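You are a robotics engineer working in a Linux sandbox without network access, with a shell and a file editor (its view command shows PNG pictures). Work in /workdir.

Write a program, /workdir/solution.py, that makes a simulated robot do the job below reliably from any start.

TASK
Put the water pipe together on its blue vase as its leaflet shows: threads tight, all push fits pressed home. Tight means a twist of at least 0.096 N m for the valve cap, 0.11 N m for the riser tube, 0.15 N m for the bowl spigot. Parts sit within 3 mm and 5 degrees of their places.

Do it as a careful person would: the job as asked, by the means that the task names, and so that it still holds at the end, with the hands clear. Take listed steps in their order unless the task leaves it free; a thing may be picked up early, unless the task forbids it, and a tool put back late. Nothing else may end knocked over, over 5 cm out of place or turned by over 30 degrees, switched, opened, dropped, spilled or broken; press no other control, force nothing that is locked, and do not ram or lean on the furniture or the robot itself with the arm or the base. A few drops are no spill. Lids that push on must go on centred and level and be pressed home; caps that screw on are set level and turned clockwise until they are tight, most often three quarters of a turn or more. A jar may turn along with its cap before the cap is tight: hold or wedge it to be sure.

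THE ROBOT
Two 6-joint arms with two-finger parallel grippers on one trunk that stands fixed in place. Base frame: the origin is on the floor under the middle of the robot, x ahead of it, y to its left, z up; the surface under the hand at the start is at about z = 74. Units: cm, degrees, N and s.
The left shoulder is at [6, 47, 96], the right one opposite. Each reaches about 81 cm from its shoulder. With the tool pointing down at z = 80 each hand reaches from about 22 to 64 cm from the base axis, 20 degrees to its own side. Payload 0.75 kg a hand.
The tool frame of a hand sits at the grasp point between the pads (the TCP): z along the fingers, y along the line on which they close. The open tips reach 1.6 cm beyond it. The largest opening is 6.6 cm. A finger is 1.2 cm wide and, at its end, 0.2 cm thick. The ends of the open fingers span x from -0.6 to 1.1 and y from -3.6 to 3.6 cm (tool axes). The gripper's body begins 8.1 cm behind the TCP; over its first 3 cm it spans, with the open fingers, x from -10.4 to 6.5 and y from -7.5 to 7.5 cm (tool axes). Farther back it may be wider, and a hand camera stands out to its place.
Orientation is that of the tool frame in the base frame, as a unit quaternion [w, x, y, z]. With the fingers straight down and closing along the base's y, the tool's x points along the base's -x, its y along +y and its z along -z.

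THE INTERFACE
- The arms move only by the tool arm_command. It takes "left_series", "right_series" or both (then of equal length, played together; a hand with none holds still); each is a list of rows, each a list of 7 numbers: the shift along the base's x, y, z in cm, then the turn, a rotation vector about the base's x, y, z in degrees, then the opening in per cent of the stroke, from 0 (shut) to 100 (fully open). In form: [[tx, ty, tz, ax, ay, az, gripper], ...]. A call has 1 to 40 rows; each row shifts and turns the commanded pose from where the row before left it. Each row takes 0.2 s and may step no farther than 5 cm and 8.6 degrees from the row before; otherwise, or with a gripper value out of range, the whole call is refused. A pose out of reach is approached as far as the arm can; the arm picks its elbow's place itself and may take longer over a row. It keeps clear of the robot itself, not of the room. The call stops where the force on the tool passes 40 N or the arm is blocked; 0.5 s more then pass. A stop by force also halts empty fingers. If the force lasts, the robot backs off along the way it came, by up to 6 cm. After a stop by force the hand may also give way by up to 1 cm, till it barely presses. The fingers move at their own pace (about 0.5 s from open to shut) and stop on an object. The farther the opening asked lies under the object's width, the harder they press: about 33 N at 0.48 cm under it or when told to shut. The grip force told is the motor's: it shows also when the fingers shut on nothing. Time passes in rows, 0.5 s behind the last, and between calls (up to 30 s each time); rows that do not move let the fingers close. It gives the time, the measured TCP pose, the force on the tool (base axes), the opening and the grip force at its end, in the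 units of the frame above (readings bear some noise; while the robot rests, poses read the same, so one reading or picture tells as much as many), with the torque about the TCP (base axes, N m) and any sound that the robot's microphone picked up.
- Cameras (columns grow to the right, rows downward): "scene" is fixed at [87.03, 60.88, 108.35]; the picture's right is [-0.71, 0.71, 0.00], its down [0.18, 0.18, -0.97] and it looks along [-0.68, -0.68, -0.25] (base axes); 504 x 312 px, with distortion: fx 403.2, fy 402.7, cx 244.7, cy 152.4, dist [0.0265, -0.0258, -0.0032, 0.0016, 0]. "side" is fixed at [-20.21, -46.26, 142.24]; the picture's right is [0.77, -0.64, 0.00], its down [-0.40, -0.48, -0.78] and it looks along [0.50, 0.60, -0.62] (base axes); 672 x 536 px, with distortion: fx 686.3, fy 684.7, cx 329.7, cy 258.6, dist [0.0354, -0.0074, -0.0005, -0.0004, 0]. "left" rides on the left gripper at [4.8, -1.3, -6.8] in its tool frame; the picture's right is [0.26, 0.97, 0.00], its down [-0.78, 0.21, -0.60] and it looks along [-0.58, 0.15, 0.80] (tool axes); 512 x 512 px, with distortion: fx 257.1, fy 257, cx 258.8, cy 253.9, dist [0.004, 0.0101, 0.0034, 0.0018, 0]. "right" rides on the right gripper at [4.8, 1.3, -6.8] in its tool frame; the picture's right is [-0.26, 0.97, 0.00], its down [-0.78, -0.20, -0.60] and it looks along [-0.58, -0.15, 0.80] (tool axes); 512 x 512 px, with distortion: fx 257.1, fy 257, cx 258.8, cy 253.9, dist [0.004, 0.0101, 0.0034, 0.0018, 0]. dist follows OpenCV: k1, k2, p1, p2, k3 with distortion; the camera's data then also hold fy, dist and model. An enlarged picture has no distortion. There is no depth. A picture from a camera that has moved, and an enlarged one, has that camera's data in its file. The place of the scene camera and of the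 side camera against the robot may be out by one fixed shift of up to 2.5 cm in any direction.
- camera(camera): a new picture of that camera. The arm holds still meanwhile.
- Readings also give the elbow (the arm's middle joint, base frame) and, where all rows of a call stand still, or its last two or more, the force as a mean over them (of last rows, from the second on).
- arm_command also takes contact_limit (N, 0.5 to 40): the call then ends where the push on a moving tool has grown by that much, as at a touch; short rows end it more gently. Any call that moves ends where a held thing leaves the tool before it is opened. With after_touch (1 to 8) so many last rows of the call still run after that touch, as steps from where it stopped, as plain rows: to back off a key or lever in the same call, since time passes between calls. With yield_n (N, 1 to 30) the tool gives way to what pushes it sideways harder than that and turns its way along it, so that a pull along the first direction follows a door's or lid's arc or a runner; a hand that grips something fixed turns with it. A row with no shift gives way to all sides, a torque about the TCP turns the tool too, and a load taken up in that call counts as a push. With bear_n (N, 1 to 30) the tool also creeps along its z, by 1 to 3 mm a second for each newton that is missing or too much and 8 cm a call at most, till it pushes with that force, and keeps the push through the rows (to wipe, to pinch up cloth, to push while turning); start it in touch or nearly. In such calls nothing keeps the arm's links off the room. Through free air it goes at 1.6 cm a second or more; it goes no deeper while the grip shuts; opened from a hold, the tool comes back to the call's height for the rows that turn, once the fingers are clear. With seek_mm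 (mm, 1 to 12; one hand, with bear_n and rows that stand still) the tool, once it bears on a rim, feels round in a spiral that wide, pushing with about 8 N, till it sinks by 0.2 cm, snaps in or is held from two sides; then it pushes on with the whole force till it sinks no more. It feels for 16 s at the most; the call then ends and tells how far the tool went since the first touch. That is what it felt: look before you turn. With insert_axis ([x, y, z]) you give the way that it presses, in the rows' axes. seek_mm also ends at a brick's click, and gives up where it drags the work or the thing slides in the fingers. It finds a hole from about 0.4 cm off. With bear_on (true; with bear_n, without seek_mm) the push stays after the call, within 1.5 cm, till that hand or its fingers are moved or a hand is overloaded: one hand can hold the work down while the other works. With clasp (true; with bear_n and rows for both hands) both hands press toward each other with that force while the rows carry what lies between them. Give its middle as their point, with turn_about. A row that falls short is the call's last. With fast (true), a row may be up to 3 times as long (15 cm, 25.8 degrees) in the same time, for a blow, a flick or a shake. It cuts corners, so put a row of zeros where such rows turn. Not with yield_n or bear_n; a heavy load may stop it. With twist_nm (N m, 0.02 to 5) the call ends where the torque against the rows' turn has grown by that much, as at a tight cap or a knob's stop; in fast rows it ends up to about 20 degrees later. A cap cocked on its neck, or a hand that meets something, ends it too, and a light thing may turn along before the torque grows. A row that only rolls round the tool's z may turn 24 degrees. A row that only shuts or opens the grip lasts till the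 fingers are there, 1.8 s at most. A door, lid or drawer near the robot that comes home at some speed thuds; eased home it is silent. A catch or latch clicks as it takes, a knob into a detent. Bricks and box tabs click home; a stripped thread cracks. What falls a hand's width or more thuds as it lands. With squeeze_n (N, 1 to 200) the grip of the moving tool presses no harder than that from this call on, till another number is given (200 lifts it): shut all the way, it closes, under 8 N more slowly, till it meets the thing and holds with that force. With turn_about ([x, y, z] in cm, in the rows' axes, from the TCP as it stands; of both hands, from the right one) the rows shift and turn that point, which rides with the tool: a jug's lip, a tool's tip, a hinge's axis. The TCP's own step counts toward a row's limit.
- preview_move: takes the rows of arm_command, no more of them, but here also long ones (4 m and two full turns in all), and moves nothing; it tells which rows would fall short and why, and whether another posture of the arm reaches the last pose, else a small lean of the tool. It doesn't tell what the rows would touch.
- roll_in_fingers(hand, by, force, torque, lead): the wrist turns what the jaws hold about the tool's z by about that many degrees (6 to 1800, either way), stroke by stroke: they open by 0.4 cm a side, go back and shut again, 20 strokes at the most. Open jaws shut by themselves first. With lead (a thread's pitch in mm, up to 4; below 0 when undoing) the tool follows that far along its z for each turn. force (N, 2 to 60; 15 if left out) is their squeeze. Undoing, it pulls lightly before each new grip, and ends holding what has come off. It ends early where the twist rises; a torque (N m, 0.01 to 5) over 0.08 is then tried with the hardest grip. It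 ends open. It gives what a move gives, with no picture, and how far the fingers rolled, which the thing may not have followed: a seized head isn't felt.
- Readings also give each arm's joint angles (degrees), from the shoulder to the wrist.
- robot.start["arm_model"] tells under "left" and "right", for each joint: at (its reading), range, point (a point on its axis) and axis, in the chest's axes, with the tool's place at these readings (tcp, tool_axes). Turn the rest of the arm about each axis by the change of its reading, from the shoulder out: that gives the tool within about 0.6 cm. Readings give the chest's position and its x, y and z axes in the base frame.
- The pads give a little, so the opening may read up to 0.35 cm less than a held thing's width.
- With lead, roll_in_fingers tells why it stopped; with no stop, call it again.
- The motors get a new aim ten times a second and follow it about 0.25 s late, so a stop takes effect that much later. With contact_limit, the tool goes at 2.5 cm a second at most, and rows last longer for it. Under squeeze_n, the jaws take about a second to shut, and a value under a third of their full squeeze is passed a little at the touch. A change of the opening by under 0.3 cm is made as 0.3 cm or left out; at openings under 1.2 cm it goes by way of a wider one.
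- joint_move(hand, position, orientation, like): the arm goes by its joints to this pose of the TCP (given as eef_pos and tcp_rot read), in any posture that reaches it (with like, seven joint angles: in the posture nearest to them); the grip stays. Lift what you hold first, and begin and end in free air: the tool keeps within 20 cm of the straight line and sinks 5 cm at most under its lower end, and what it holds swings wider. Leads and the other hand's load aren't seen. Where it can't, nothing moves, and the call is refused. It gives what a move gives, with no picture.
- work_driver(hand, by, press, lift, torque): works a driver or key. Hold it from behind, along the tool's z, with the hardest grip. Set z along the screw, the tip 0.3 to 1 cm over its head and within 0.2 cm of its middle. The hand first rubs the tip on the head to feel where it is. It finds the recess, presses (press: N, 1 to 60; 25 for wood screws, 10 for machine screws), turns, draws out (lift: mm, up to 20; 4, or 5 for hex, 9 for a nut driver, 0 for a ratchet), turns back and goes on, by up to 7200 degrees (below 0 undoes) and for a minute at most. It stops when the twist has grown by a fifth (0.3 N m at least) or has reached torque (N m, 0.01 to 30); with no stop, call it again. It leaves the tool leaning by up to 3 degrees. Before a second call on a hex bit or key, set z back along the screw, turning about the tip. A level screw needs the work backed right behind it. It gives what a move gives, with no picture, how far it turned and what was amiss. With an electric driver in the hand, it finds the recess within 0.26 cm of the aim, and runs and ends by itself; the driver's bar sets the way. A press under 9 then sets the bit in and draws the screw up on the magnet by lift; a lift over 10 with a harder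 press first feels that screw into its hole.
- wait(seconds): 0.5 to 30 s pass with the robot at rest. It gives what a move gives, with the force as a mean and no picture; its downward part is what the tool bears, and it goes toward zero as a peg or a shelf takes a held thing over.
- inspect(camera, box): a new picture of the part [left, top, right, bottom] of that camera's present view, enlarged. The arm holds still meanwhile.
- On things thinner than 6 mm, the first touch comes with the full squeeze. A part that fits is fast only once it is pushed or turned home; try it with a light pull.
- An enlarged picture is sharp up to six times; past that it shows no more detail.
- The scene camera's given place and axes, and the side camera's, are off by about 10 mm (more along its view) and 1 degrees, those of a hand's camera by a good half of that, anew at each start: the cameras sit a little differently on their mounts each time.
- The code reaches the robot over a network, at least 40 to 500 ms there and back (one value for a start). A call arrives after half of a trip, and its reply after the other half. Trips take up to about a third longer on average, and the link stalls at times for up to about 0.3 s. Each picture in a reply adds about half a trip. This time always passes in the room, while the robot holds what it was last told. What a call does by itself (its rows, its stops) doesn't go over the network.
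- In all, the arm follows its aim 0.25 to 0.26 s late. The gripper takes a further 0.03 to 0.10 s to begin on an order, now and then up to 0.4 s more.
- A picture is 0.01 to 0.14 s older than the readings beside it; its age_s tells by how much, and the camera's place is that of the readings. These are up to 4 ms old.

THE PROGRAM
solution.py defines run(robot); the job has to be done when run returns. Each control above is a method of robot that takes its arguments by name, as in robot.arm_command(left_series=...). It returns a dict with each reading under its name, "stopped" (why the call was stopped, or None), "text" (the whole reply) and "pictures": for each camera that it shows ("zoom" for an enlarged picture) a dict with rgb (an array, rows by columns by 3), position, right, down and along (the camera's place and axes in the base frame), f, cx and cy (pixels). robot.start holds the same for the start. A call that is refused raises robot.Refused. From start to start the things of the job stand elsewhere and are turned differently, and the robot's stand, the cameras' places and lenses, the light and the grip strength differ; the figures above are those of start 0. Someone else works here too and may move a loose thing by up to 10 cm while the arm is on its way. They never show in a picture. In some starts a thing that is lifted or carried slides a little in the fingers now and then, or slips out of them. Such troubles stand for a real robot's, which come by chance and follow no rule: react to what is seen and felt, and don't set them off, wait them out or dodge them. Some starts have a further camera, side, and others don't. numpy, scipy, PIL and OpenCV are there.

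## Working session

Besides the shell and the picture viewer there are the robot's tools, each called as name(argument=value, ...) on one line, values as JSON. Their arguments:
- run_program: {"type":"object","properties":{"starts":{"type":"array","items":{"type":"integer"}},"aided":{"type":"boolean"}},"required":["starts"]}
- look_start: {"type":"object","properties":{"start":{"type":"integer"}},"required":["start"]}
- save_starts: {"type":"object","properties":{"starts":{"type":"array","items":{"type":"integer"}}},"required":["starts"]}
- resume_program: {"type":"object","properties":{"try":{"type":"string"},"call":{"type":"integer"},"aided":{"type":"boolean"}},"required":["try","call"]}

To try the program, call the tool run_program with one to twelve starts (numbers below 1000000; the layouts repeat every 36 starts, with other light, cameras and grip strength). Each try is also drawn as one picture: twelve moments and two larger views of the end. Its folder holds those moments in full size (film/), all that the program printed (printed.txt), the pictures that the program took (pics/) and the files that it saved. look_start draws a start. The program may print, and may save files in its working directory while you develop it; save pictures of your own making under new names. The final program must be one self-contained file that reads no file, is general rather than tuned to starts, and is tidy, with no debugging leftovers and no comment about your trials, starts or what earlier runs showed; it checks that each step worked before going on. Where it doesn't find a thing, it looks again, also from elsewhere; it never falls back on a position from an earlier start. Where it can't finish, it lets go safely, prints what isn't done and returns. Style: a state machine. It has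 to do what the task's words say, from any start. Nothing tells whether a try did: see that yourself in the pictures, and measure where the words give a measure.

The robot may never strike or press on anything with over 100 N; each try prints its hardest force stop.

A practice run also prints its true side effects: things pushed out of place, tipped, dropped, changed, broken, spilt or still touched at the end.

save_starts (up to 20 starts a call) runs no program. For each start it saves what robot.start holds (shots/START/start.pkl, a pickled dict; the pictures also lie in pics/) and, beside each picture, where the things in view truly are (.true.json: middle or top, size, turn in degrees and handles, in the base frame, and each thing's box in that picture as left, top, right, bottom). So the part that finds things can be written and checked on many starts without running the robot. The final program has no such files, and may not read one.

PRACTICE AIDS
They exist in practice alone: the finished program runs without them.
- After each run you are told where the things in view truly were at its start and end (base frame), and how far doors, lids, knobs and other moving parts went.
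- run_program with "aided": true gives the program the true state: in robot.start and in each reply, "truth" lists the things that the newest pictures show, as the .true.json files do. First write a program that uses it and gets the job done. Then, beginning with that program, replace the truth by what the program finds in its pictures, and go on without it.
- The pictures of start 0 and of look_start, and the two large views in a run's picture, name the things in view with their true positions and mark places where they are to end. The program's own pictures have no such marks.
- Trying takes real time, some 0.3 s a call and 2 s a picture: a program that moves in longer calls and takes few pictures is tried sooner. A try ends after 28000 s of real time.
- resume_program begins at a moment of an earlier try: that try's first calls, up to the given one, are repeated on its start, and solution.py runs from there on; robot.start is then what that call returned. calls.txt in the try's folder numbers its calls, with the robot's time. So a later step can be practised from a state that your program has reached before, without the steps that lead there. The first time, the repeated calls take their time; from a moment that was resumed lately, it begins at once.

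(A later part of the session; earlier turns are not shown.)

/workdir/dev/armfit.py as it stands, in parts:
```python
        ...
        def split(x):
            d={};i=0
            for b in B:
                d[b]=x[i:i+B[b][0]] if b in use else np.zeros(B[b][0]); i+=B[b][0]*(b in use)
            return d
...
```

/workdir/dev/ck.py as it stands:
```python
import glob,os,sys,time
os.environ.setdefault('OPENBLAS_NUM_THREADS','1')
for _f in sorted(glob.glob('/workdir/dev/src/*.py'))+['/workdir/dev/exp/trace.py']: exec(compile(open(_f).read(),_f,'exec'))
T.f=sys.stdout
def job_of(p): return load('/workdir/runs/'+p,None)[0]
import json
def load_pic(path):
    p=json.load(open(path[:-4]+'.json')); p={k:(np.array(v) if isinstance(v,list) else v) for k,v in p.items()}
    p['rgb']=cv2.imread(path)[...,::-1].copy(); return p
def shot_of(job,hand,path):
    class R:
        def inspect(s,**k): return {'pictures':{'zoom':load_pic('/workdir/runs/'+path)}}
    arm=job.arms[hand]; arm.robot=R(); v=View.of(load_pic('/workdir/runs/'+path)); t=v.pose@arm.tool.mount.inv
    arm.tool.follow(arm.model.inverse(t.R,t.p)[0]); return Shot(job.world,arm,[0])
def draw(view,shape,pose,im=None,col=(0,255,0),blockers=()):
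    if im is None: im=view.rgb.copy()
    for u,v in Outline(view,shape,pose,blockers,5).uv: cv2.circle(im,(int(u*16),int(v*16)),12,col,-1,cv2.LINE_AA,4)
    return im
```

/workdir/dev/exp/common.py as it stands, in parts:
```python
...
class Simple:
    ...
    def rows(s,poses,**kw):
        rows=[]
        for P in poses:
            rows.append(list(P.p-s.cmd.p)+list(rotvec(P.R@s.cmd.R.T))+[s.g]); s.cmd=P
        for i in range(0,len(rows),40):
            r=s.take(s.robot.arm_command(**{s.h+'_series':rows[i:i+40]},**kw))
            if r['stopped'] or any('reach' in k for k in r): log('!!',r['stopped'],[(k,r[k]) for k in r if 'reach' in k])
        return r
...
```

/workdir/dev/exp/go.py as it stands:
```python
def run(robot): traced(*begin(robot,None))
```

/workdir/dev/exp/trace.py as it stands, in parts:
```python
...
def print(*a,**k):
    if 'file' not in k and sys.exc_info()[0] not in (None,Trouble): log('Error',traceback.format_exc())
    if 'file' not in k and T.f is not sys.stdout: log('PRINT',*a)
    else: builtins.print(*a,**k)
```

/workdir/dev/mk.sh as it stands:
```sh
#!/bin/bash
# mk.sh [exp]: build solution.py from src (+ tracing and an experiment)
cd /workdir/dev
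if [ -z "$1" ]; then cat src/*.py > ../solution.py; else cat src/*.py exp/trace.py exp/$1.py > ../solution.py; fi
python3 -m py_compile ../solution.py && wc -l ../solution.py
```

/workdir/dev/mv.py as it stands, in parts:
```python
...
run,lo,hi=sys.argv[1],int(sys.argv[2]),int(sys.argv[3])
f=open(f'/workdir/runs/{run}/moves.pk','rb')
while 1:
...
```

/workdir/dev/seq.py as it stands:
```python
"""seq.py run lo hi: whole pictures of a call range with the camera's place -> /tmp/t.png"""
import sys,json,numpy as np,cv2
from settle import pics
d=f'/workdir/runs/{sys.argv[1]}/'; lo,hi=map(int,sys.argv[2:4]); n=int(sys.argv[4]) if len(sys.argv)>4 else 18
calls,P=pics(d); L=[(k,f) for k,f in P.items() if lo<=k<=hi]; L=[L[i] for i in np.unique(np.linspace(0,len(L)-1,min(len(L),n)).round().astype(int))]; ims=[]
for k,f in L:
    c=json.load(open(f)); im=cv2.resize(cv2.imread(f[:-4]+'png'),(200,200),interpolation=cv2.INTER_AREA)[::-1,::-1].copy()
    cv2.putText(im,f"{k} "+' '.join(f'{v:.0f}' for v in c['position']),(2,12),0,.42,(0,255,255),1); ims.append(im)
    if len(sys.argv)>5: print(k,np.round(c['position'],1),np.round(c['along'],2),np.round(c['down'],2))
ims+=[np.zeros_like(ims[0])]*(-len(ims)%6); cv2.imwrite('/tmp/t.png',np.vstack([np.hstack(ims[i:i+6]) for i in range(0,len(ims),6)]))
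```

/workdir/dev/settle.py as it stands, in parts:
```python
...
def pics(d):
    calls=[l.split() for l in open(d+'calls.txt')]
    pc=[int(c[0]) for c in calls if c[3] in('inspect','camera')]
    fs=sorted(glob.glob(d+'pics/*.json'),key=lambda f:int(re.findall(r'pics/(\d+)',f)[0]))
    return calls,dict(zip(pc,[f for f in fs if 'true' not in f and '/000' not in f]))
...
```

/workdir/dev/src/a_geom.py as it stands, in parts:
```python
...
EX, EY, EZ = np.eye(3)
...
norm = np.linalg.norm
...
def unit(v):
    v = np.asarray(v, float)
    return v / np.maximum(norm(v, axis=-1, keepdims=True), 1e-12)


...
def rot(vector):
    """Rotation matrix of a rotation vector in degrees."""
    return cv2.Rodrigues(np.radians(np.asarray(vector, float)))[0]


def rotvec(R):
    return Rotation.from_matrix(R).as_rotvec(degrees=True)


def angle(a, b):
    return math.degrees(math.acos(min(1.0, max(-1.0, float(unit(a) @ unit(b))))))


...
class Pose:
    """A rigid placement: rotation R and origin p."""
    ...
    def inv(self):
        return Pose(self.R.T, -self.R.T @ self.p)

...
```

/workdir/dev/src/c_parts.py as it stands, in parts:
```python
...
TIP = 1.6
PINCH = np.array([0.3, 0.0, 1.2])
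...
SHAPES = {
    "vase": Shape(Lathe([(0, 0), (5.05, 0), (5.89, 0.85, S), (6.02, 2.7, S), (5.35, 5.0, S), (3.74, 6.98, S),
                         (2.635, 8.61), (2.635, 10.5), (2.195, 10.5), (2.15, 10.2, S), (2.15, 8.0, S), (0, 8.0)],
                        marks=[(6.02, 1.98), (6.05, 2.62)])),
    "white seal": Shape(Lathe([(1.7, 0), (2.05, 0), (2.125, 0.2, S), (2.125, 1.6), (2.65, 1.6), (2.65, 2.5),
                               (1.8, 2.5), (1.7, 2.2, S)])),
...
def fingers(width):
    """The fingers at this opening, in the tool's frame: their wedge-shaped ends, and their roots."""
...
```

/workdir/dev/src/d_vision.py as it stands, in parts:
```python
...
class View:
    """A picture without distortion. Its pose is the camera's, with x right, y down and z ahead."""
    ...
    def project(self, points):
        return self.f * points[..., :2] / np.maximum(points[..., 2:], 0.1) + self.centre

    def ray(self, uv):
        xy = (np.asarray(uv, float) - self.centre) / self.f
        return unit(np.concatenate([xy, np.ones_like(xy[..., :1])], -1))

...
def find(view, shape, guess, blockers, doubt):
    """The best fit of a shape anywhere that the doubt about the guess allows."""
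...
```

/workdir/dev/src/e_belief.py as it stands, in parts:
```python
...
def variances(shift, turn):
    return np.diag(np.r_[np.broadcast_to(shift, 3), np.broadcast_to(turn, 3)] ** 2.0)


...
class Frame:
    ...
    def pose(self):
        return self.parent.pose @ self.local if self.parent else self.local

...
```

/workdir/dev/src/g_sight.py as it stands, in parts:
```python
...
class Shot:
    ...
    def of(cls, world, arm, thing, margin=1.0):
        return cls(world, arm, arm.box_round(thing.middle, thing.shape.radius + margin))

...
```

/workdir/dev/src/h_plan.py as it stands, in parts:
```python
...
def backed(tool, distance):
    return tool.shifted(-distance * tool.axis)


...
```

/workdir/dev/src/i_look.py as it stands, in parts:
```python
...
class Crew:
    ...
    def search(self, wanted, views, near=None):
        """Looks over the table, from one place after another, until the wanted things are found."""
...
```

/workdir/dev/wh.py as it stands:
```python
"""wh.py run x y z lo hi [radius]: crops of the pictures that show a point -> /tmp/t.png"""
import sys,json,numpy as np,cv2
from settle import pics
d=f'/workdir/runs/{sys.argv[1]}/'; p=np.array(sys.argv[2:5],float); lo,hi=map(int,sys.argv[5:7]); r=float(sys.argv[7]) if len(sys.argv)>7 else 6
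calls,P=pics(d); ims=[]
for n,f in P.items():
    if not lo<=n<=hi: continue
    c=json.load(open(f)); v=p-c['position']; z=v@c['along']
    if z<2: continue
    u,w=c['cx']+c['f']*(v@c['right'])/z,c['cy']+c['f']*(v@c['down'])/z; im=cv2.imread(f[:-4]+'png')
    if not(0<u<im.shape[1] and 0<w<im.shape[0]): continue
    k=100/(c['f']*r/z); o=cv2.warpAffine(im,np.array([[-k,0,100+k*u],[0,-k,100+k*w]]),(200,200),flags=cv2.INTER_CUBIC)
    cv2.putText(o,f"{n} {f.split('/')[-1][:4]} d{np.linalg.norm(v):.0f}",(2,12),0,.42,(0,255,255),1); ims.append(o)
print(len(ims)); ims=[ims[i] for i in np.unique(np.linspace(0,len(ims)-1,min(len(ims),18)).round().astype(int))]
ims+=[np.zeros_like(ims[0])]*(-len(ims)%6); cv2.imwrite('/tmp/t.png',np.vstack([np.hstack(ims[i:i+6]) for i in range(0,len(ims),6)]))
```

```bash
cd /workdir/dev; cat > q_tmp.py <<'EOF'
from ck import *
from settle import pics
P=builtins.print
calls,PP=pics('/workdir/runs/046_start208/'); sh=SHAPES['hose spigot']
M=np.array([[-0.26,0.97,0],[-0.78,-0.20,-0.60],[-0.58,-0.15,0.80]]).T; mount=Pose(Rotation.from_matrix(M).as_matrix(),[4.8,1.3,-6.8])
P(PINCH,TIP)
for k,back in ((515,5),(518,2.2),(524,5),(527,2.2),(533,5),(536,2.2),(543,5),(547,2.2),(554,5),(557,2.2)):
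    v=View.of(load_pic(PP[k][:-4]+'png')); v.cast=np.ones(3,np.float32)
    d=v.pose.R@unit(v.ray(v.size/2)); mid=v.pose.p+d*(74.4-v.pose.p[2])/d[2]
    R=rot(EZ*-153)@rot(EY*90); f=find(v,sh,v.pose.inv@Pose(R,mid-R@sh.middle),[],variances(0.7,6.0)); p=v.pose@f.pose
    tool=v.pose@mount.inv; end=backed(tool,-back)
    P(k,round(f.score,2),'tilt',round(angle(tool.axis,-EZ)),'pinch',(end@PINCH).round(2),'spigot mid',(p@sh.middle).round(2),'pinch in part',(p.inv@(end@PINCH))[2].round(2),'box centre miss px',(v.project(f.pose@sh.middle)-v.size/2).round(),'f',round(v.f), 'half',round(v.size[0]/2/v.f*norm(f.pose@sh.middle),2))
EOF
python3 q_tmp.py; python3 wh.py 046_start208 36.7 -13.4 74.9 1 514 5
```

```text
[0.3 0.  1.2] 1.6
515 0.54 tilt 19 pinch [ 35.62 -13.12  74.32] spigot mid [ 37.04 -13.44  74.43] pinch in part 3.16 box centre miss px [46. 42.] f 887 half 3.94
518 0.56 tilt 18 pinch [ 35.57 -13.92  73.6 ] spigot mid [ 37.09 -13.51  74.4 ] pinch in part 3.58 box centre miss px [ 8. 18.] f 698 half 3.79
524 0.51 tilt 6 pinch [ 37.24 -12.79  73.82] spigot mid [ 36.33 -12.78  74.36] pinch in part 1.25 box centre miss px [ 20. -14.] f 898 half 3.73
527 0.52 tilt 6 pinch [ 37.16 -12.87  73.54] spigot mid [ 36.27 -12.78  74.34] pinch in part 1.32 box centre miss px [5. 7.] f 721 half 3.62
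533 0.58 tilt 1 pinch [ 36.57 -12.92  72.71] spigot mid [ 36.26 -13.48  74.36] pinch in part 1.54 box centre miss px [43. 28.] f 851 half 3.64
536 0.59 tilt 1 pinch [ 36.25 -12.96  73.83] spigot mid [ 36.22 -13.53  74.36] pinch in part 1.77 box centre miss px [12. 15.] f 754 half 3.57
543 0.56 tilt 2 pinch [ 36.5  -13.42  72.96] spigot mid [ 37.11 -12.82  74.37] pinch in part 2.86 box centre miss px [38. 58.] f 851 half 3.72
547 0.58 tilt 2 pinch [ 37.11 -13.49  73.75] spigot mid [ 37.11 -12.82  74.31] pinch in part 2.36 box centre miss px [-7. 13.] f 754 half 3.55
554 0.52 tilt 12 pinch [ 37.24 -13.11  72.57] spigot mid [ 36.31 -12.76  74.37] pinch in part 1.41 box centre miss px [60. 36.] f 851 half 3.62
557 0.54 tilt 12 pinch [ 37.18 -12.56  74.02] spigot mid [ 36.25 -12.76  74.35] pinch in part 1.14 box centre miss px [10. 14.] f 754 half 3.55
16
```

View /tmp/t.png

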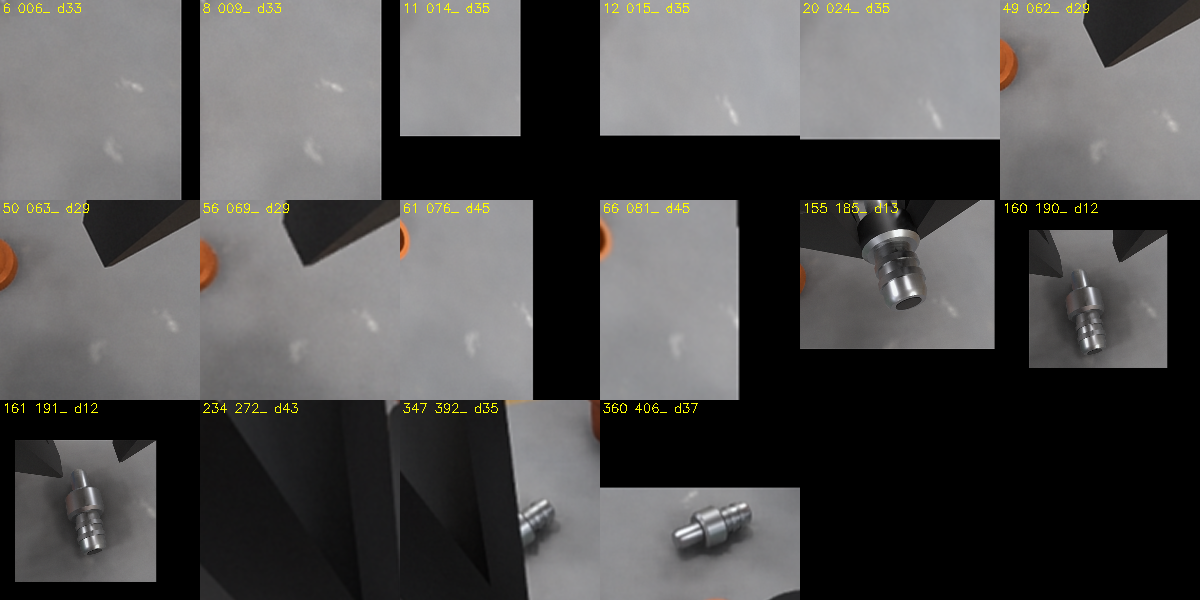

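```bash
cd /workdir/dev; cat > q_tmp.py <<'EOF'
from ck import *
from settle import pics
P=builtins.print
calls,PP=pics('/workdir/runs/046_start208/'); sh=SHAPES['hose spigot']
M=np.array([[-0.26,0.97,0],[-0.78,-0.20,-0.60],[-0.58,-0.15,0.80]]).T; mount=Pose(Rotation.from_matrix(M).as_matrix(),[4.8,1.3,-6.8])
def view(k):
    v=View.of(load_pic(PP[k][:-4]+'png')); v.cast=np.ones(3,np.float32); return v
for k,ws in ((6,(2.9,3.0,3.1)),(8,(6.5,6.6))):
  for w in ws:
    v=view(k); f=find(v,fingers(w)[0],mount.inv,[],variances(0.6,1.0)); m=f.pose.inv
    P(k,w,round(f.score,2),'mount',m.p.round(2),rotvec(m.R@mount.R.T).round(1),'tips in cam',(f.pose@PINCH).round(2),(mount.inv@PINCH).round(2))
    if w==3.0: true=m
for k,back in ((515,5),(518,2.2),(524,5),(527,2.2),(533,5),(536,2.2),(543,5),(547,2.2),(554,5),(557,2.2)):
    v=view(k); d=v.pose.R@unit(v.ray(v.size/2)); mid=v.pose.p+d*(74.4-v.pose.p[2])/d[2]
    R=rot(EZ*-153)@rot(EY*90); f=find(v,sh,v.pose.inv@Pose(R,mid-R@sh.middle),[],variances(0.7,6.0)); p=v.pose@f.pose
    end=backed(v.pose@true.inv,-back)
    P(k,'pinch above axis',round((end@PINCH)[2]-(p@sh.middle)[2],2),'in part',(p.inv@(end@PINCH))[2].round(2))
EOF
python3 q_tmp.py; sed -n '/^class Tool/,$p' src/e_belief.py; python3 seq.py 046_start208 84 162 24
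```

```text
6 2.9 0.76 mount [ 4.42  0.67 -6.97] [-0.4  0.5  0.4] tips in cam [ 0.39 -1.46  9.05] [-0.11 -1.04  9.21]
6 3.0 0.76 mount [ 4.56  0.7  -7.31] [-0.4  0.5  0.5] tips in cam [ 0.4  -1.55  9.41] [-0.11 -1.04  9.21]
6 3.1 0.71 mount [ 4.39  0.26 -6.64] [-1.1  0.4 -1.6] tips in cam [ 0.55 -1.37  8.72] [-0.11 -1.04  9.21]
8 6.5 0.84 mount [ 4.51  0.7  -7.16] [-0.4  0.5  0.4] tips in cam [ 0.39 -1.51  9.26] [-0.11 -1.04  9.21]
8 6.6 0.82 mount [ 4.58  0.69 -7.31] [-0.4  0.4  0.3] tips in cam [ 0.4  -1.55  9.41] [-0.11 -1.04  9.21]
515 pinch above axis -0.53 in part 2.92
518 pinch above axis -1.22 in part 3.33
524 pinch above axis -0.98 in part 1.4
527 pinch above axis -1.24 in part 1.49
533 pinch above axis -2.11 in part 2.09
536 pinch above axis -0.98 in part 2.35
543 pinch above axis -1.86 in part 2.31
547 pinch above axis -1.03 in part 1.81
554 pinch above axis -2.26 in part 1.58
557 pinch above axis -0.8 in part 1.34
class Tool:
    """The frame of an arm's fingers as it truly lies, from the motors' angles and the errors learnt so far.

    The errors are the base's place and, for each joint, a zero offset, a sag per N m and a play that
    changes with posture.
    """

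    OFFSET = np.array([1.2, 1.2, 1.2, 2.5, 2.5, 2.5])
    SAG = np.array([0.0, 0.12, 0.25, 0.6, 0.6, 0.0])
    PLAY = np.array([0.05, 0.05, 0.06, 0.12, 0.12, 0.15])

    def __init__(self, belief, model, motors, mount):
        self.belief, self.model, self.mount = belief, model, mount
        self.base = Frame(belief, None, Pose(), variances([1.0, 1.0, 0.4], [0.5, 0.5, 0.05]), model.shoulder)
        self.errors = np.zeros((3, 6))
        self.index = belief.enrol(self, np.diag(np.r_[self.OFFSET, self.SAG, self.PLAY] ** 2))
        self.camera = Frame(belief, self, mount, variances(0.45, 0.4))
        self.motors = motors
        self.follow(motors)

    def follow(self, motors):
        keep = math.exp(-norm((motors - self.motors) * [1, 1, 1, 0.5, 0.5, 0.2]) / 25)
        self.motors, self.load = motors, self.model.weights(motors)
        self.shake(keep)

    def relax(self, share):
        self.belief.loosen(self.index, share * np.diag(np.r_[self.OFFSET, self.SAG, np.zeros(6)] ** 2))

    def shake(self, keep):
        self.errors[2] *= keep
        self.belief.loosen(slice(self.index.stop - 6, self.index.stop), np.diag(self.PLAY ** 2 * (1 - keep ** 2)), keep)
        self.correct(np.zeros(18))

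    def correct(self, change):
        self.errors += change.reshape(3, 6)
        self.q = self.motors + self.errors[0] + self.errors[1] * self.load + self.errors[2]
        self.pose = self.base.local @ self.model.forward(self.q)

    def motors_for(self, q):
        return q - self.errors[0] - self.errors[1] * self.model.weights(q - self.errors[0]) - self.errors[2]

    def jacobian(self, q, point):
        return twice(self.base.local.R) @ self.model.jacobian(q, self.base.local.inv @ point)

    def slopes(self, point):
        slopes, joints = self.base.slopes(point), self.jacobian(self.q, point)
        slopes[:, self.index] = np.hstack([joints, joints * self.load, joints])
        return slopes

    def solve(self, R, p, near=None):
        return self.model.inverse(self.base.local.R.T @ R, self.base.local.inv @ p, near)

    def at(self, q):
        return self.base.local @ self.model.forward(q)
```

View /tmp/t.png

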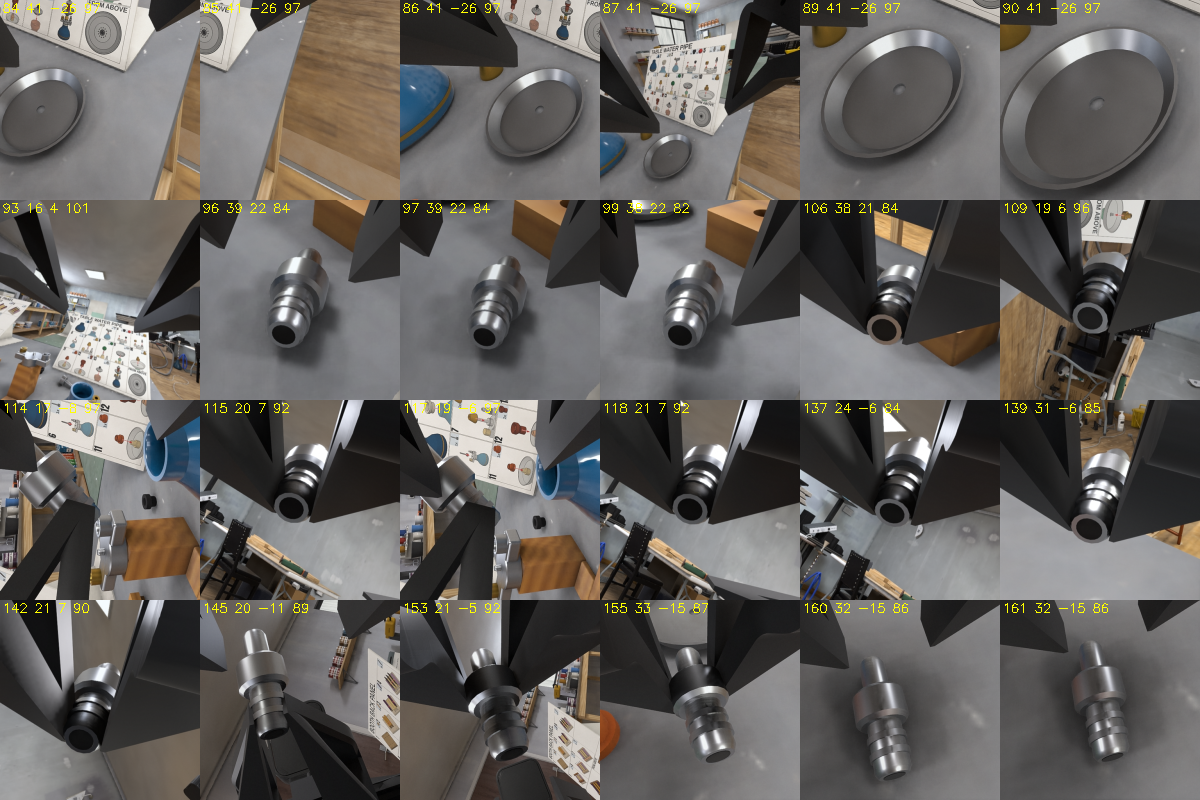

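```bash
cd /workdir/dev; cat from.sh; ./from.sh
```

```text
#!/bin/bash
# from.sh [run/ck_file [state]]: traced job from a checkpoint (or from the start)
cd /workdir/dev
if [ -z "$1" ]; then A=None; else A="'$1'"; fi
if [ -z "$2" ]; then echo "def run(robot): traced(*begin(robot,$A))" > exp/go.py
else echo "def run(robot): j,_=begin(robot,$A); traced(j,j.$2)" > exp/go.py; fi; ./mk.sh go
3011 ../solution.py
```

run_program(starts=[208,205], aided=true)

```text
start 208: the program ran to its end; ended at 561 s after 277 calls; force stops 0; side effects: none; picture: runs/047_start208/film.png
truly, at the start (base frame, cm): water pipe vase middle [40.5, 7.0, 79.2], turned -90.0 degrees; valve ball middle [38.5, 25.5, 76.8], turned -90.0 degrees; brass collar middle [51.3, 3.6, 75.3], turned 1.0 degrees; green stem bead middle [28.1, -5.5, 75.5], turned 31.0 degrees; coal dish middle [50.2, -9.0, 74.8], turned -115.0 degrees; coal lid middle [26.4, 2.7, 75.6], turned 174.0 degrees; large white seal middle [32.5, 21.1, 75.2], turned -124.0 degrees; water pipe hub middle [46.5, 25.5, 80.3], turned -90.0 degrees; valve cap middle [25.3, 22.8, 75.0], turned -54.0 degrees; small black seal middle [57.1, 27.8, 74.9], turned -174.0 degrees; hose spigot middle [31.3, 13.3, 74.9], turned 38.0 degrees; riser tube middle [55.0, 13.5, 75.0], turned -11.0 degrees; bowl spigot middle [26.2, 29.2, 75.4], turned -26.0 degrees; orange bowl seal middle [36.6, -6.5, 75.0], turned -92.0 degrees; clay pipe head middle [29.5, -20.1, 76.6], turned -139.0 degrees; oak cap rail middle [40.5, 44.9, 75.3], turned 0.0 degrees
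truly, at the end (base frame, cm): water pipe vase middle [40.5, 7.0, 79.2], turned -90.0 degrees; valve ball middle [38.5, 25.5, 76.8], turned -90.0 degrees; brass collar middle [51.3, 3.6, 75.3], turned 1.0 degrees; green stem bead middle [28.1, -5.5, 75.5], turned 31.0 degrees; coal dish middle [50.2, -9.0, 74.8], turned -115.0 degrees; coal lid middle [26.4, 2.7, 75.6], turned 174.0 degrees; large white seal middle [32.5, 21.1, 75.2], turned -124.0 degrees; water pipe hub middle [46.5, 25.5, 80.3], turned -90.0 degrees; valve cap middle [25.3, 22.8, 75.0], turned -54.0 degrees; small black seal middle [57.1, 27.8, 74.9], turned -174.0 degrees; hose spigot middle [36.9, -14.2, 74.9], turned 14.0 degrees; riser tube middle [55.0, 13.5, 75.0], turned -11.0 degrees; bowl spigot middle [26.2, 29.2, 75.4], turned -26.0 degrees; orange bowl seal middle [36.6, -6.5, 75.0], turned -92.0 degrees; clay pipe head middle [29.5, -20.1, 76.6], turned -139.0 degrees; dome stud middle [27.9, 51.6, 76.8], turned -90.0 degrees

start 205: the program ran to its end; ended at 2455 s after 1238 calls; force stops 0; side effects: none; picture: runs/047_start205/film.png
truly, at the start (base frame, cm): water pipe vase middle [54.6, -4.1, 79.2], turned -121.0 degrees; valve ball middle [43.5, 15.5, 76.8], turned -90.0 degrees; brass collar middle [36.6, 5.3, 75.3], turned 94.0 degrees; green stem bead middle [38.7, -6.6, 75.5], turned -151.0 degrees; coal dish middle [55.4, -25.0, 74.8], turned -52.0 degrees; coal lid middle [36.9, -29.0, 75.6], turned -175.0 degrees; large white seal middle [35.7, -18.0, 75.2], turned -114.0 degrees; water pipe hub middle [55.2, 24.1, 76.6], turned 58.0 degrees; valve cap middle [35.6, 27.5, 75.0], turned -14.0 degrees; small black seal middle [25.6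, -13.4, 74.9], turned -111.0 degrees; hose spigot middle [42.6, 0.1, 74.9], turned 78.0 degrees; riser tube middle [38.3, 20.4, 75.0], turned 111.0 degrees; bowl spigot middle [47.2, 27.7, 75.4], turned 137.0 degrees; orange bowl seal middle [26.5, -19.1, 75.0], turned -179.0 degrees; clay pipe head middle [27.1, -33.2, 76.6], turned 43.0 degrees; oak cap rail middle [45.5, 34.9, 75.3], turned 0.0 degrees
truly, at the end (base frame, cm): water pipe vase middle [34.1, -9.0, 79.2], turned -169.0 degrees; valve ball middle [35.0, -13.0, 88.2], turned -8.0 degrees; brass collar middle [34.1, -9.0, 90.5], turned 121.0 degrees; green stem bead middle [34.1, -9.0, 93.3], turned 175.0 degrees; coal dish middle [34.1, -9.1, 95.6], turned -11.0 degrees; coal lid middle [34.0, -9.0, 103.4], turned 167.0 degrees; large white seal middle [34.1, -9.0, 84.2], turned 118.0 degrees; water pipe hub middle [34.1, -9.0, 83.0], turned 103.0 degrees; valve cap middle [35.0, -13.0, 88.6], turned -144.0 degrees; small black seal middle [33.2, -5.0, 88.9], turned 175.0 degrees; hose spigot middle [33.2, -5.0, 90.6], turned 78.0 degrees; riser tube middle [34.1, -9.0, 91.8], turned 153.0 degrees; bowl spigot middle [34.1, -9.0, 96.5], turned 27.0 degrees; orange bowl seal middle [34.1, -9.0, 97.4], turned 71.0 degrees; clay pipe head middle [34.1, -9.0, 99.8], turned -13.0 degrees; dome stud middle [28.1, 45.4, 76.8], turned -90.0 degrees
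```

```bash
cd /workdir/dev; ./ov 047; grep -n "hose\|STATE" ../runs/047_start208/log.txt | cut -d: -f2- | cut -c1-170 | head -70
```

```text
== 205: 1236 STATE finish  2439s cpu 353 310M
507 valve cap 0.22 N m.
801 riser 0.24 N m.
1101 bowl spigot 0.27 N m.
1238 The water pipe is put together.
== 208: 275 STATE finish white seal 546s cpu 169 226M
229 In 'take': the fingers closed to 0.0 cm at the hose spigot.
248 In 'take': the fingers closed to 0.0 cm at the hose spigot.
262 In 'take': the fingers closed to 0.0 cm at the hose spigot.
269 In 'take': the hose spigot was not seen where it should be.
277 Not done: white seal, hub, ball, black seal, valve cap, hose spigot, riser, collar, bead, dish, bowl spigot, orange seal, head
0 STATE survey white seal 0s cpu 1 105M
31   FOUND l hose spigot 0.53 weak 0.49 [32.14 14.11 75.04] t89.7 TRUE [31.3, 13.3, 74.9] t90 y38
38   check l hose spigot False 0.32 1.0 -1 [32.01 13.87 75.06] t90.3 TRUE [31.3, 13.3, 74.9] t90 y38
58   check r hose spigot False 0.35 1.0 -1 [32.22 13.96 75.06] t90.1 TRUE [31.3, 13.3, 74.9] t90 y38
70   check l hose spigot False 0.32 1.0 -1 [31.7  14.2  74.96] t89.7 TRUE [31.3, 13.3, 74.9] t90 y38
71   check l hose spigot False 0.32 1.0 -1 [31.72 14.2  74.98] t89.7 TRUE [31.3, 13.3, 74.9] t90 y38
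106   check l hose spigot False 0.34 1.0 -1 [31.69 14.28 74.99] t89.6 TRUE [31.3, 13.3, 74.9] t90 y38
107   check l hose spigot False 0.33 1.0 -1 [31.7  14.28 75.  ] t89.7 TRUE [31.3, 13.3, 74.9] t90 y38
162   check l hose spigot False 0.28 1.0 -1 [31.67 14.2  75.02] t89.7 TRUE [31.3, 13.3, 74.9] t90 y38
188   check l hose spigot False 0.36 0.84 -1 [31.69 14.2  75.05] t89.6 TRUE [31.3, 13.3, 74.9] t90 y38
200 STATE arrange white seal 358s cpu 139 226M
200 STATE choose white seal 358s cpu 139 226M
200 STATE make_site white seal 358s cpu 139 226M
200 ERRAND left hose spigot 9.7 [ 39.02 -15.78  75.24] [0.   3.35] tilts 30.06 30.0
200 STATE take white seal 358s cpu 152 226M
203   check l hose spigot ok 0.57 1.0 0 [31.69 14.16 75.01] t90.1 TRUE [31.3, 13.3, 74.9] t90 y38
206   check l hose spigot ok 0.57 1.0 0 [31.68 14.16 75.01] t90.3 TRUE [31.3, 13.3, 74.9] t90 y38
213   check l hose spigot ok 0.45 0.59 7 [31.7  14.18 78.94] t71.0 loc [-1.83  0.23  3.67] TRUE [31.0, 13.3, 79.3] t90 y130
213 STATE carry white seal 397s cpu 154 226M
213 ERRAND left hose spigot 6.46 [28.13 -1.36 95.04] [-0.04  3.27] tilts 30.71 80.27
213 STATE offer white seal 397s cpu 155 226M
215   check l hose spigot ok 0.45 0.63 3 [26.93 -0.3  93.61] t108.9 loc [-1.4   0.45  4.22] TRUE [26.0, -0.9, 94.2] t139 y123
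215 STATE carry white seal 406s cpu 155 226M
215 ERRAND left hose spigot 7.53 [28.53 -1.27 94.5 ] [-0.03  3.49] tilts 80.03 77.37
215 STATE offer white seal 406s cpu 156 226M
217   check l hose spigot ok 0.43 0.59 3 [26.88  0.37 94.34] t113.3 loc [-1.74  0.29  3.67] TRUE [26.4, -0.4, 94.8] t135 y118
217 STATE carry white seal 412s cpu 157 226M
217 ERRAND left hose spigot 7.12 [28.41 -1.37 94.57] [-0.08  3.21] tilts 77.22 70.83
217 STATE offer white seal 412s cpu 158 226M
219   check l hose spigot ok 0.44 0.6 0 [26.93  0.06 93.92] t106.8 loc [-1.72  0.25  3.61] TRUE [26.5, -0.8, 94.4] t128 y106
219 ERRAND right hose spigot 4.61 [ 39.45 -15.45  75.24] [0.  1.7] tilts 70.83 20.51
219 STATE take white seal 417s cpu 158 226M
221   check r hose spigot False 0.14 0.89 -1 [27.06 -0.05 94.17] t107.1 loc [-1.72  0.25  3.61] TRUE [26.6, -0.9, 94.6] t128 y107
222   check l hose spigot ok 0.45 0.59 0 [26.99 -0.03 94.17] t107.0 loc [-1.72  0.26  3.6 ] TRUE [26.6, -0.9, 94.6] t128 y107
224   check r hose spigot False 0.14 0.72 -1 [27.78  0.3  94.2 ] t107.0 loc [-1.72  0.26  3.6 ] TRUE [27.3, -0.6, 94.7] t128 y107
225   check l hose spigot ok 0.46 0.59 0 [27.68  0.31 94.19] t106.9 loc [-1.71  0.26  3.59] TRUE [27.3, -0.6, 94.7] t128 y107
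229 PRINT In 'take': the fingers closed to 0.0 cm at the hose spigot.
229 STATE recover white seal 437s cpu 159 226M
231 STATE choose white seal 442s cpu 159 226M
231 STATE carry white seal 442s cpu 159 226M
231 ERRAND left hose spigot 8.67 [28.13 -1.37 95.02] [-0.08  3.14] tilts 71.03 81.33
231 STATE offer white seal 442s cpu 160 226M
233   check l hose spigot ok 0.48 0.62 5 [22.8  -3.75 95.  ] t112.9 loc [-1.5   0.55  4.53] TRUE [21.7, -4.0, 95.6] t140 y127
233 ERRAND right hose spigot 6.16 [ 39.45 -15.45  75.24] [0.  1.7] tilts 81.33 20.51
233 STATE take white seal 447s cpu 161 226M
235   check r hose spigot False 0.18 1.0 -1 [22.82 -3.73 94.9 ] t112.9 loc [-1.5   0.55  4.53] TRUE [21.7, -4.0, 95.5] t139 y127
236   check l hose spigot ok 0.42 0.61 2 [22.69 -3.63 94.94] t111.5 loc [-1.52  0.54  4.47] TRUE [21.7, -4.0, 95.5] t139 y127
238   check r hose spigot False 0.19 0.69 -1 [23.   -3.53 94.91] t111.5 loc [-1.52  0.54  4.47] TRUE [21.9, -3.9, 95.4] t139 y128
239   check l hose spigot ok 0.43 0.62 1 [22.89 -3.5  94.87] t110.7 loc [-1.49  0.53  4.45] TRUE [21.9, -3.8, 95.4] t139 y128
248 PRINT In 'take': the fingers closed to 0.0 cm at the hose spigot.
248 STATE recover white seal 474s cpu 162 226M
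250 STATE choose white seal 479s cpu 162 226M
250 STATE carry white seal 479s cpu 162 226M
250 ERRAND left hose spigot 8.37 [36.64 -0.73 93.01] [0.04 3.74] tilts 80.25 75.93
250 STATE offer white seal 479s cpu 163 226M
253   check l hose spigot ok 0.39 0.61 4 [35.44 -0.27 93.71] t57.6 loc [-1.69  0.79  5.06] TRUE [34.2, 0.6, 94.3] t73 y125
253 ERRAND right hose spigot 5.63 [ 38.53 -12.02  75.24] [0.  1.7] tilts 75.93 23.27
253 STATE take white seal 490s cpu 164 226M
255   check r hose spigot False 0.2 0.85 -1 [35.44 -0.29 93.66] t57.4 loc [-1.69  0.79  5.06] TRUE [34.2, 0.7, 94.4] t73 y125
256   check l hose spigot ok 0.37 0.63 1 [35.42 -0.23 93.67] t58.2 loc [-1.63  0.84  5.09] TRUE [34.2, 0.7, 94.4] t73 y125
258   check r hose spigot False 0.2 0.96 -1 [35.43 -0.29 93.64] t58.0 loc [-1.63  0.84  5.09] TRUE [34.2, 0.7, 94.4] t73 y125
259   check l hose spigot ok 0.4 0.61 1 [35.56 -0.23 93.69] t58.1 loc [-1.74  0.8   5.17] TRUE [34.2, 0.7, 94.4] t73 y125
262 PRINT In 'take': the fingers closed to 0.0 cm at the hose spigot.
262 STATE recover white seal 507s cpu 165 226M
264 STATE choose white seal 510s cpu 165 226M
264 STATE carry white seal 510s cpu 165 226M
264 ERRAND left hose spigot 9.53 [28.43 -1.38 94.5 ] [0.3  4.52] tilts 75.96 75.92
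264 STATE offer white seal 510s cpu 166 226M
266   check l hose spigot ok 0.38 0.69 1 [26.98 -0.44 93.96] t104.1 loc [-1.81  0.69  5.36] TRUE [25.2, 0.5, 94.8] t159 y108
266 ERRAND right hose spigot 7.04 [ 40.98 -13.53  75.24] [0.   3.35] tilts 75.92 26.66
```

```bash
cd /workdir/dev; python3 - <<'EOF'
import cv2,glob,numpy as np
fs=[sorted(glob.glob(f'/workdir/runs/047_start208/fit_{n:04d}_*hose*'))[0] for n in (203,206,213,215,221,235,253,266)]
ims=[cv2.imread(f) for f in fs]
cv2.imwrite('/tmp/t.png',np.vstack([np.hstack(ims[i:i+4]) for i in (0,4)]))
EOF
grep -h "check . hose spigot ok" ../runs/04[45]*/log.txt ../runs/047_start205/log.txt | python3 -c "
import sys,re,numpy as np
free=[];held=[]
for l in sys.stdin:
    m=re.search(r'ok ([\d.]+) ([\d.]+) .*? t([\d.]+)( loc)?.*TRUE.* t(\d+)',l)
    if m: (held if m[4] else free).append((float(m[1]),float(m[2]),abs(float(m[3])-float(m[5]))))
for n,a in (('free',free),('held',held)):
    a=np.array(a); print(n,len(a),np.percentile(a[:,0],[5,25,50,75]),'tilt err',np.percentile(a[:,2],[50,90,97,100]))
a=np.array(held)
for lo,hi in ((.36,.45),(.45,.5),(.5,.55),(.55,.6),(.6,1)):
    b=a[(a[:,0]>=lo)&(a[:,0]<hi)]; print(lo,len(b),np.percentile(b[:,2],[50,90,100]) if len(b) else '')
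"; W=170 ./rg 047_start208 264 277 | cut -c1-170
```

```text
free 52 [0.4955 0.52   0.56   0.58  ] tilt err [0.25 0.7  0.8  0.8 ]
held 385 [0.41 0.49 0.52 0.57] tilt err [ 0.3    0.8    1.196 85.8  ]
0.36 50 [ 0.4 13.3 85.8]
0.45 66 [ 0.4   0.75 22.9 ]
0.5 124 [ 0.3  0.8 16. ]
0.55 89 [0.3 0.7 1.5]
0.6 56 [0.3 0.8 1.1]
264 r 8 [32.37 -5.11 93.34] F [3.1 3.4 -3.5] w 0.81 0.1 miss [0.6 0.5 0.2]
264 STATE choose white seal 510s cpu 165 226M
264 STATE carry white seal 510s cpu 165 226M
264 ERRAND left hose spigot 9.53 [28.43 -1.38 94.5] [0.3 4.52] tilts 75.96 75.92
264 STATE offer white seal 510s cpu 166 226M
265 l 30 [25.09 2.48 93.58] F [2.1 -1.1 2.7] w 1.07 32.9 
266 l hose spigot ok 0.38 0.69 1 [26.98 -0.44 93.96] t104.1 loc [-1.81 0.69 5.36] TRUE [25.2 0.5 94.8] t159
266 ERRAND right hose spigot 7.04 [40.98 -13.53 75.24] [0. 3.35] tilts 75.92 26.66
266 STATE take white seal 518s cpu 167 226M
267 r 23 [22.91 -4.25 93.87] F [0.2 0.4 2.9] w 2.81 0.0 
268 r hose spigot False 0.2 0.99 -1 [26.99 -0.4 93.86] t104.1 loc [-1.81 0.69 5.36] TRUE [25.1 0.5 94.7] t159
269 l hose spigot False 0.33 0.71 -1 [26.92 -0.38 93.83] t104.0 loc [-1.81 0.69 5.36] TRUE [25.1 0.5 94.7] t159
269 PRINT In 'take': the hose spigot was not seen where it should be.
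269 STATE give_up white seal 524s cpu 167 226M
270 r 1 [22.96 -4.33 93.7] F [0.2 -1.1 -0.1] w 3.59 0.1 
271 r 2 [23.03 -4.39 93.52] F [0.3 -2. 1.9] w 3.59 0.0 miss [0.5 -0.8 -1.8]
272 l 39 [37.01 -11.39 82.84] F [-4.8 6.6 1.] w 1.07 32.7 
273 l 17 [36.42 -11.53 77.41] F [-4.4 6.5 3.3] w 1.07 33.1 miss [-2.1 0. -1.9]
274 l 1 [36.47 -11.58 77.43] F [1.9 -2.2 -0.4] w 2.16 0.0 
275 l 8 [35.41 -9.18 80.25] F [4.4 -8.4 -2.8] w 2.16 0.0 miss [-3.8 -1.1 -2.2]
275 STATE finish white seal 546s cpu 169 226M
276 l 30 [27.69 42.81 110.36] F [2.6 -1.6 0.5] w 2.16 0.0 
277 r 33 [28.34 -43.46 110.82] F [0.2 1.2 -1.8] w 3.59 0.0 
277 PRINT Not done: white seal hub ball black seal valve cap hose spigot riser collar bead dish bowl spigot orange seal head lid
```

View /tmp/t.png

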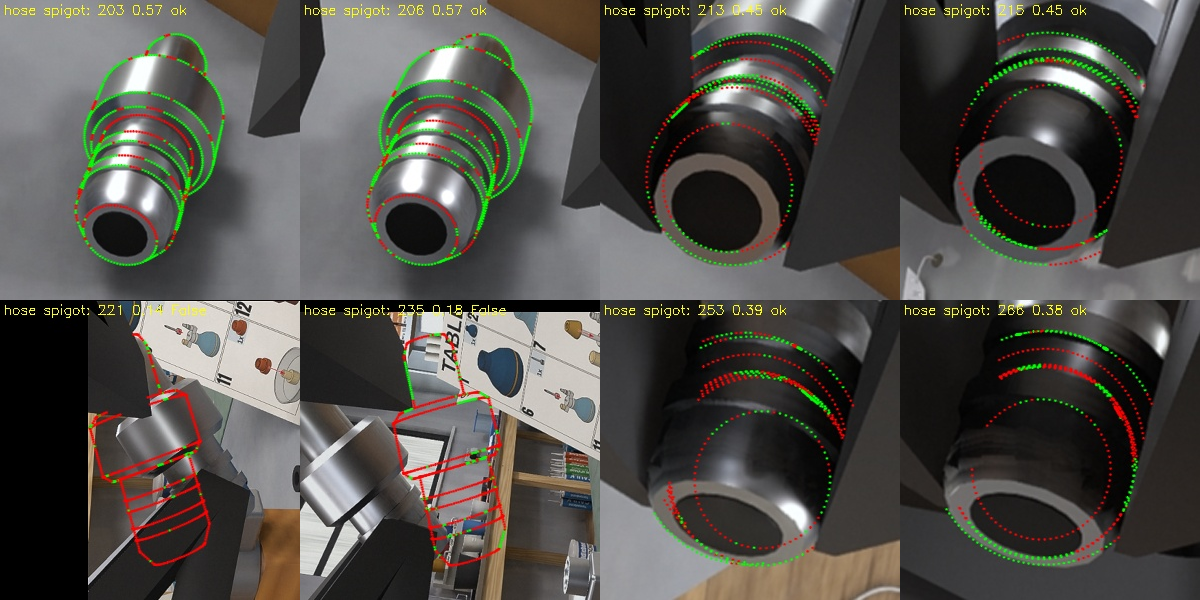

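```bash
cd /workdir/dev
cat > q_tmp.py <<'EOF'
from ck import *
from settle import pics
P=builtins.print
for r in ['047_start208','047_start205']+[d.split('/')[-1] for d in sorted(glob.glob('/workdir/runs/045_*'))]:
    fs=sorted(glob.glob(f'/workdir/runs/{r}/ck_*')); fs=[f for f in fs if 'survey' not in f]; fs=fs[::max(1,len(fs)//10)]
    M=np.array([[a.tool.camera.local.p for a in job_of(f[14:]).arms] for f in fs]); P(r,np.abs(M-M[0]).max(0).round(2).tolist())
sh=SHAPES['hose spigot']; rows=[]; rs=np.arange(.26,.6,.02)
for run,ks in (('046_start208',(96,99,160,525,527,555,557)),):
  calls,PP=pics(f'/workdir/runs/{run}/')
  for k in ks:
    v=View.of(load_pic(PP[k][:-4]+'png')); v.cast=np.ones(3,np.float32)
    d=v.pose.R@unit(v.ray(v.size/2)); mid=v.pose.p+d*(74.6-v.pose.p[2])/d[2]
    f=max((find(v,sh,v.pose.inv@Pose(R,mid-R@sh.middle),[],variances(0.7,6.0)) for R in (rot(EZ*h)@rot(EY*90) for h in range(0,360,20))),key=lambda f:f.score)
    # unwrap the end face
    g=np.linspace(-.8,.8,240); X,Y=np.meshgrid(g,g); uv=v.project(f.pose@np.stack([X,Y,4.1+0*X],-1)).astype(np.float32)
    im=cv2.remap(v.rgb,uv[...,0],uv[...,1],cv2.INTER_CUBIC)[...,::-1].copy()
    for rr in (.48,.36): 
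        for a in np.radians(np.arange(0,360,15)): cv2.circle(im,(int(120+150*rr*np.cos(a)),int(120+150*rr*np.sin(a))),1,(0,255,0),-1)
    cv2.putText(im,f'{k} {f.score:.2f}',(3,14),0,.45,(0,255,255),1); rows.append(im)
cv2.imwrite('/tmp/t.png',np.hstack(rows[:2]+rows[4:]))
EOF
python3 q_tmp.py; grep -n "marks" src/b_shapes.py | head
```

```text
047_start208 [[0.0, 0.0, 0.0], [0.0, 0.0, 0.0]]
047_start205 [[0.04, 0.02, 0.02], [0.04, 0.02, 0.02]]
045_start158 [[0.02, 0.04, 0.02], [0.02, 0.03, 0.04]]
045_start159 [[0.02, 0.03, 0.02], [0.0, 0.02, 0.01]]
045_start161 [[0.04, 0.03, 0.03], [0.02, 0.02, 0.03]]
045_start162 [[0.03, 0.05, 0.03], [0.03, 0.03, 0.02]]
045_start164 [[0.02, 0.05, 0.03], [0.06, 0.02, 0.05]]
045_start165 [[0.03, 0.01, 0.03], [0.03, 0.01, 0.03]]
045_start166 [[0.02, 0.05, 0.02], [0.01, 0.01, 0.02]]
045_start168 [[0.05, 0.03, 0.03], [0.04, 0.03, 0.01]]
045_start173 [[0.03, 0.01, 0.02], [0.02, 0.02, 0.02]]
045_start176 [[0.05, 0.03, 0.04], [0.06, 0.02, 0.04]]
045_start179 [[0.04, 0.04, 0.01], [0.02, 0.02, 0.02]]
045_start183 [[0.01, 0.07, 0.01], [0.05, 0.04, 0.03]]
11:    A corner given as (r, z, SOFT) shows no line of its own; marks are further rings that do show one.
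14:    def __init__(self, profile, at=(0, 0), marks=()):
17:        self.marks = np.array(marks, float).reshape(-1, 2)
30:        rings = np.vstack([self.a, self.marks])
31:        outward = np.tile([[0.7, 0.7]], (len(self.marks), 1))
33:        sharp = np.r_[self.sharp, np.ones(len(self.marks), bool)]
```

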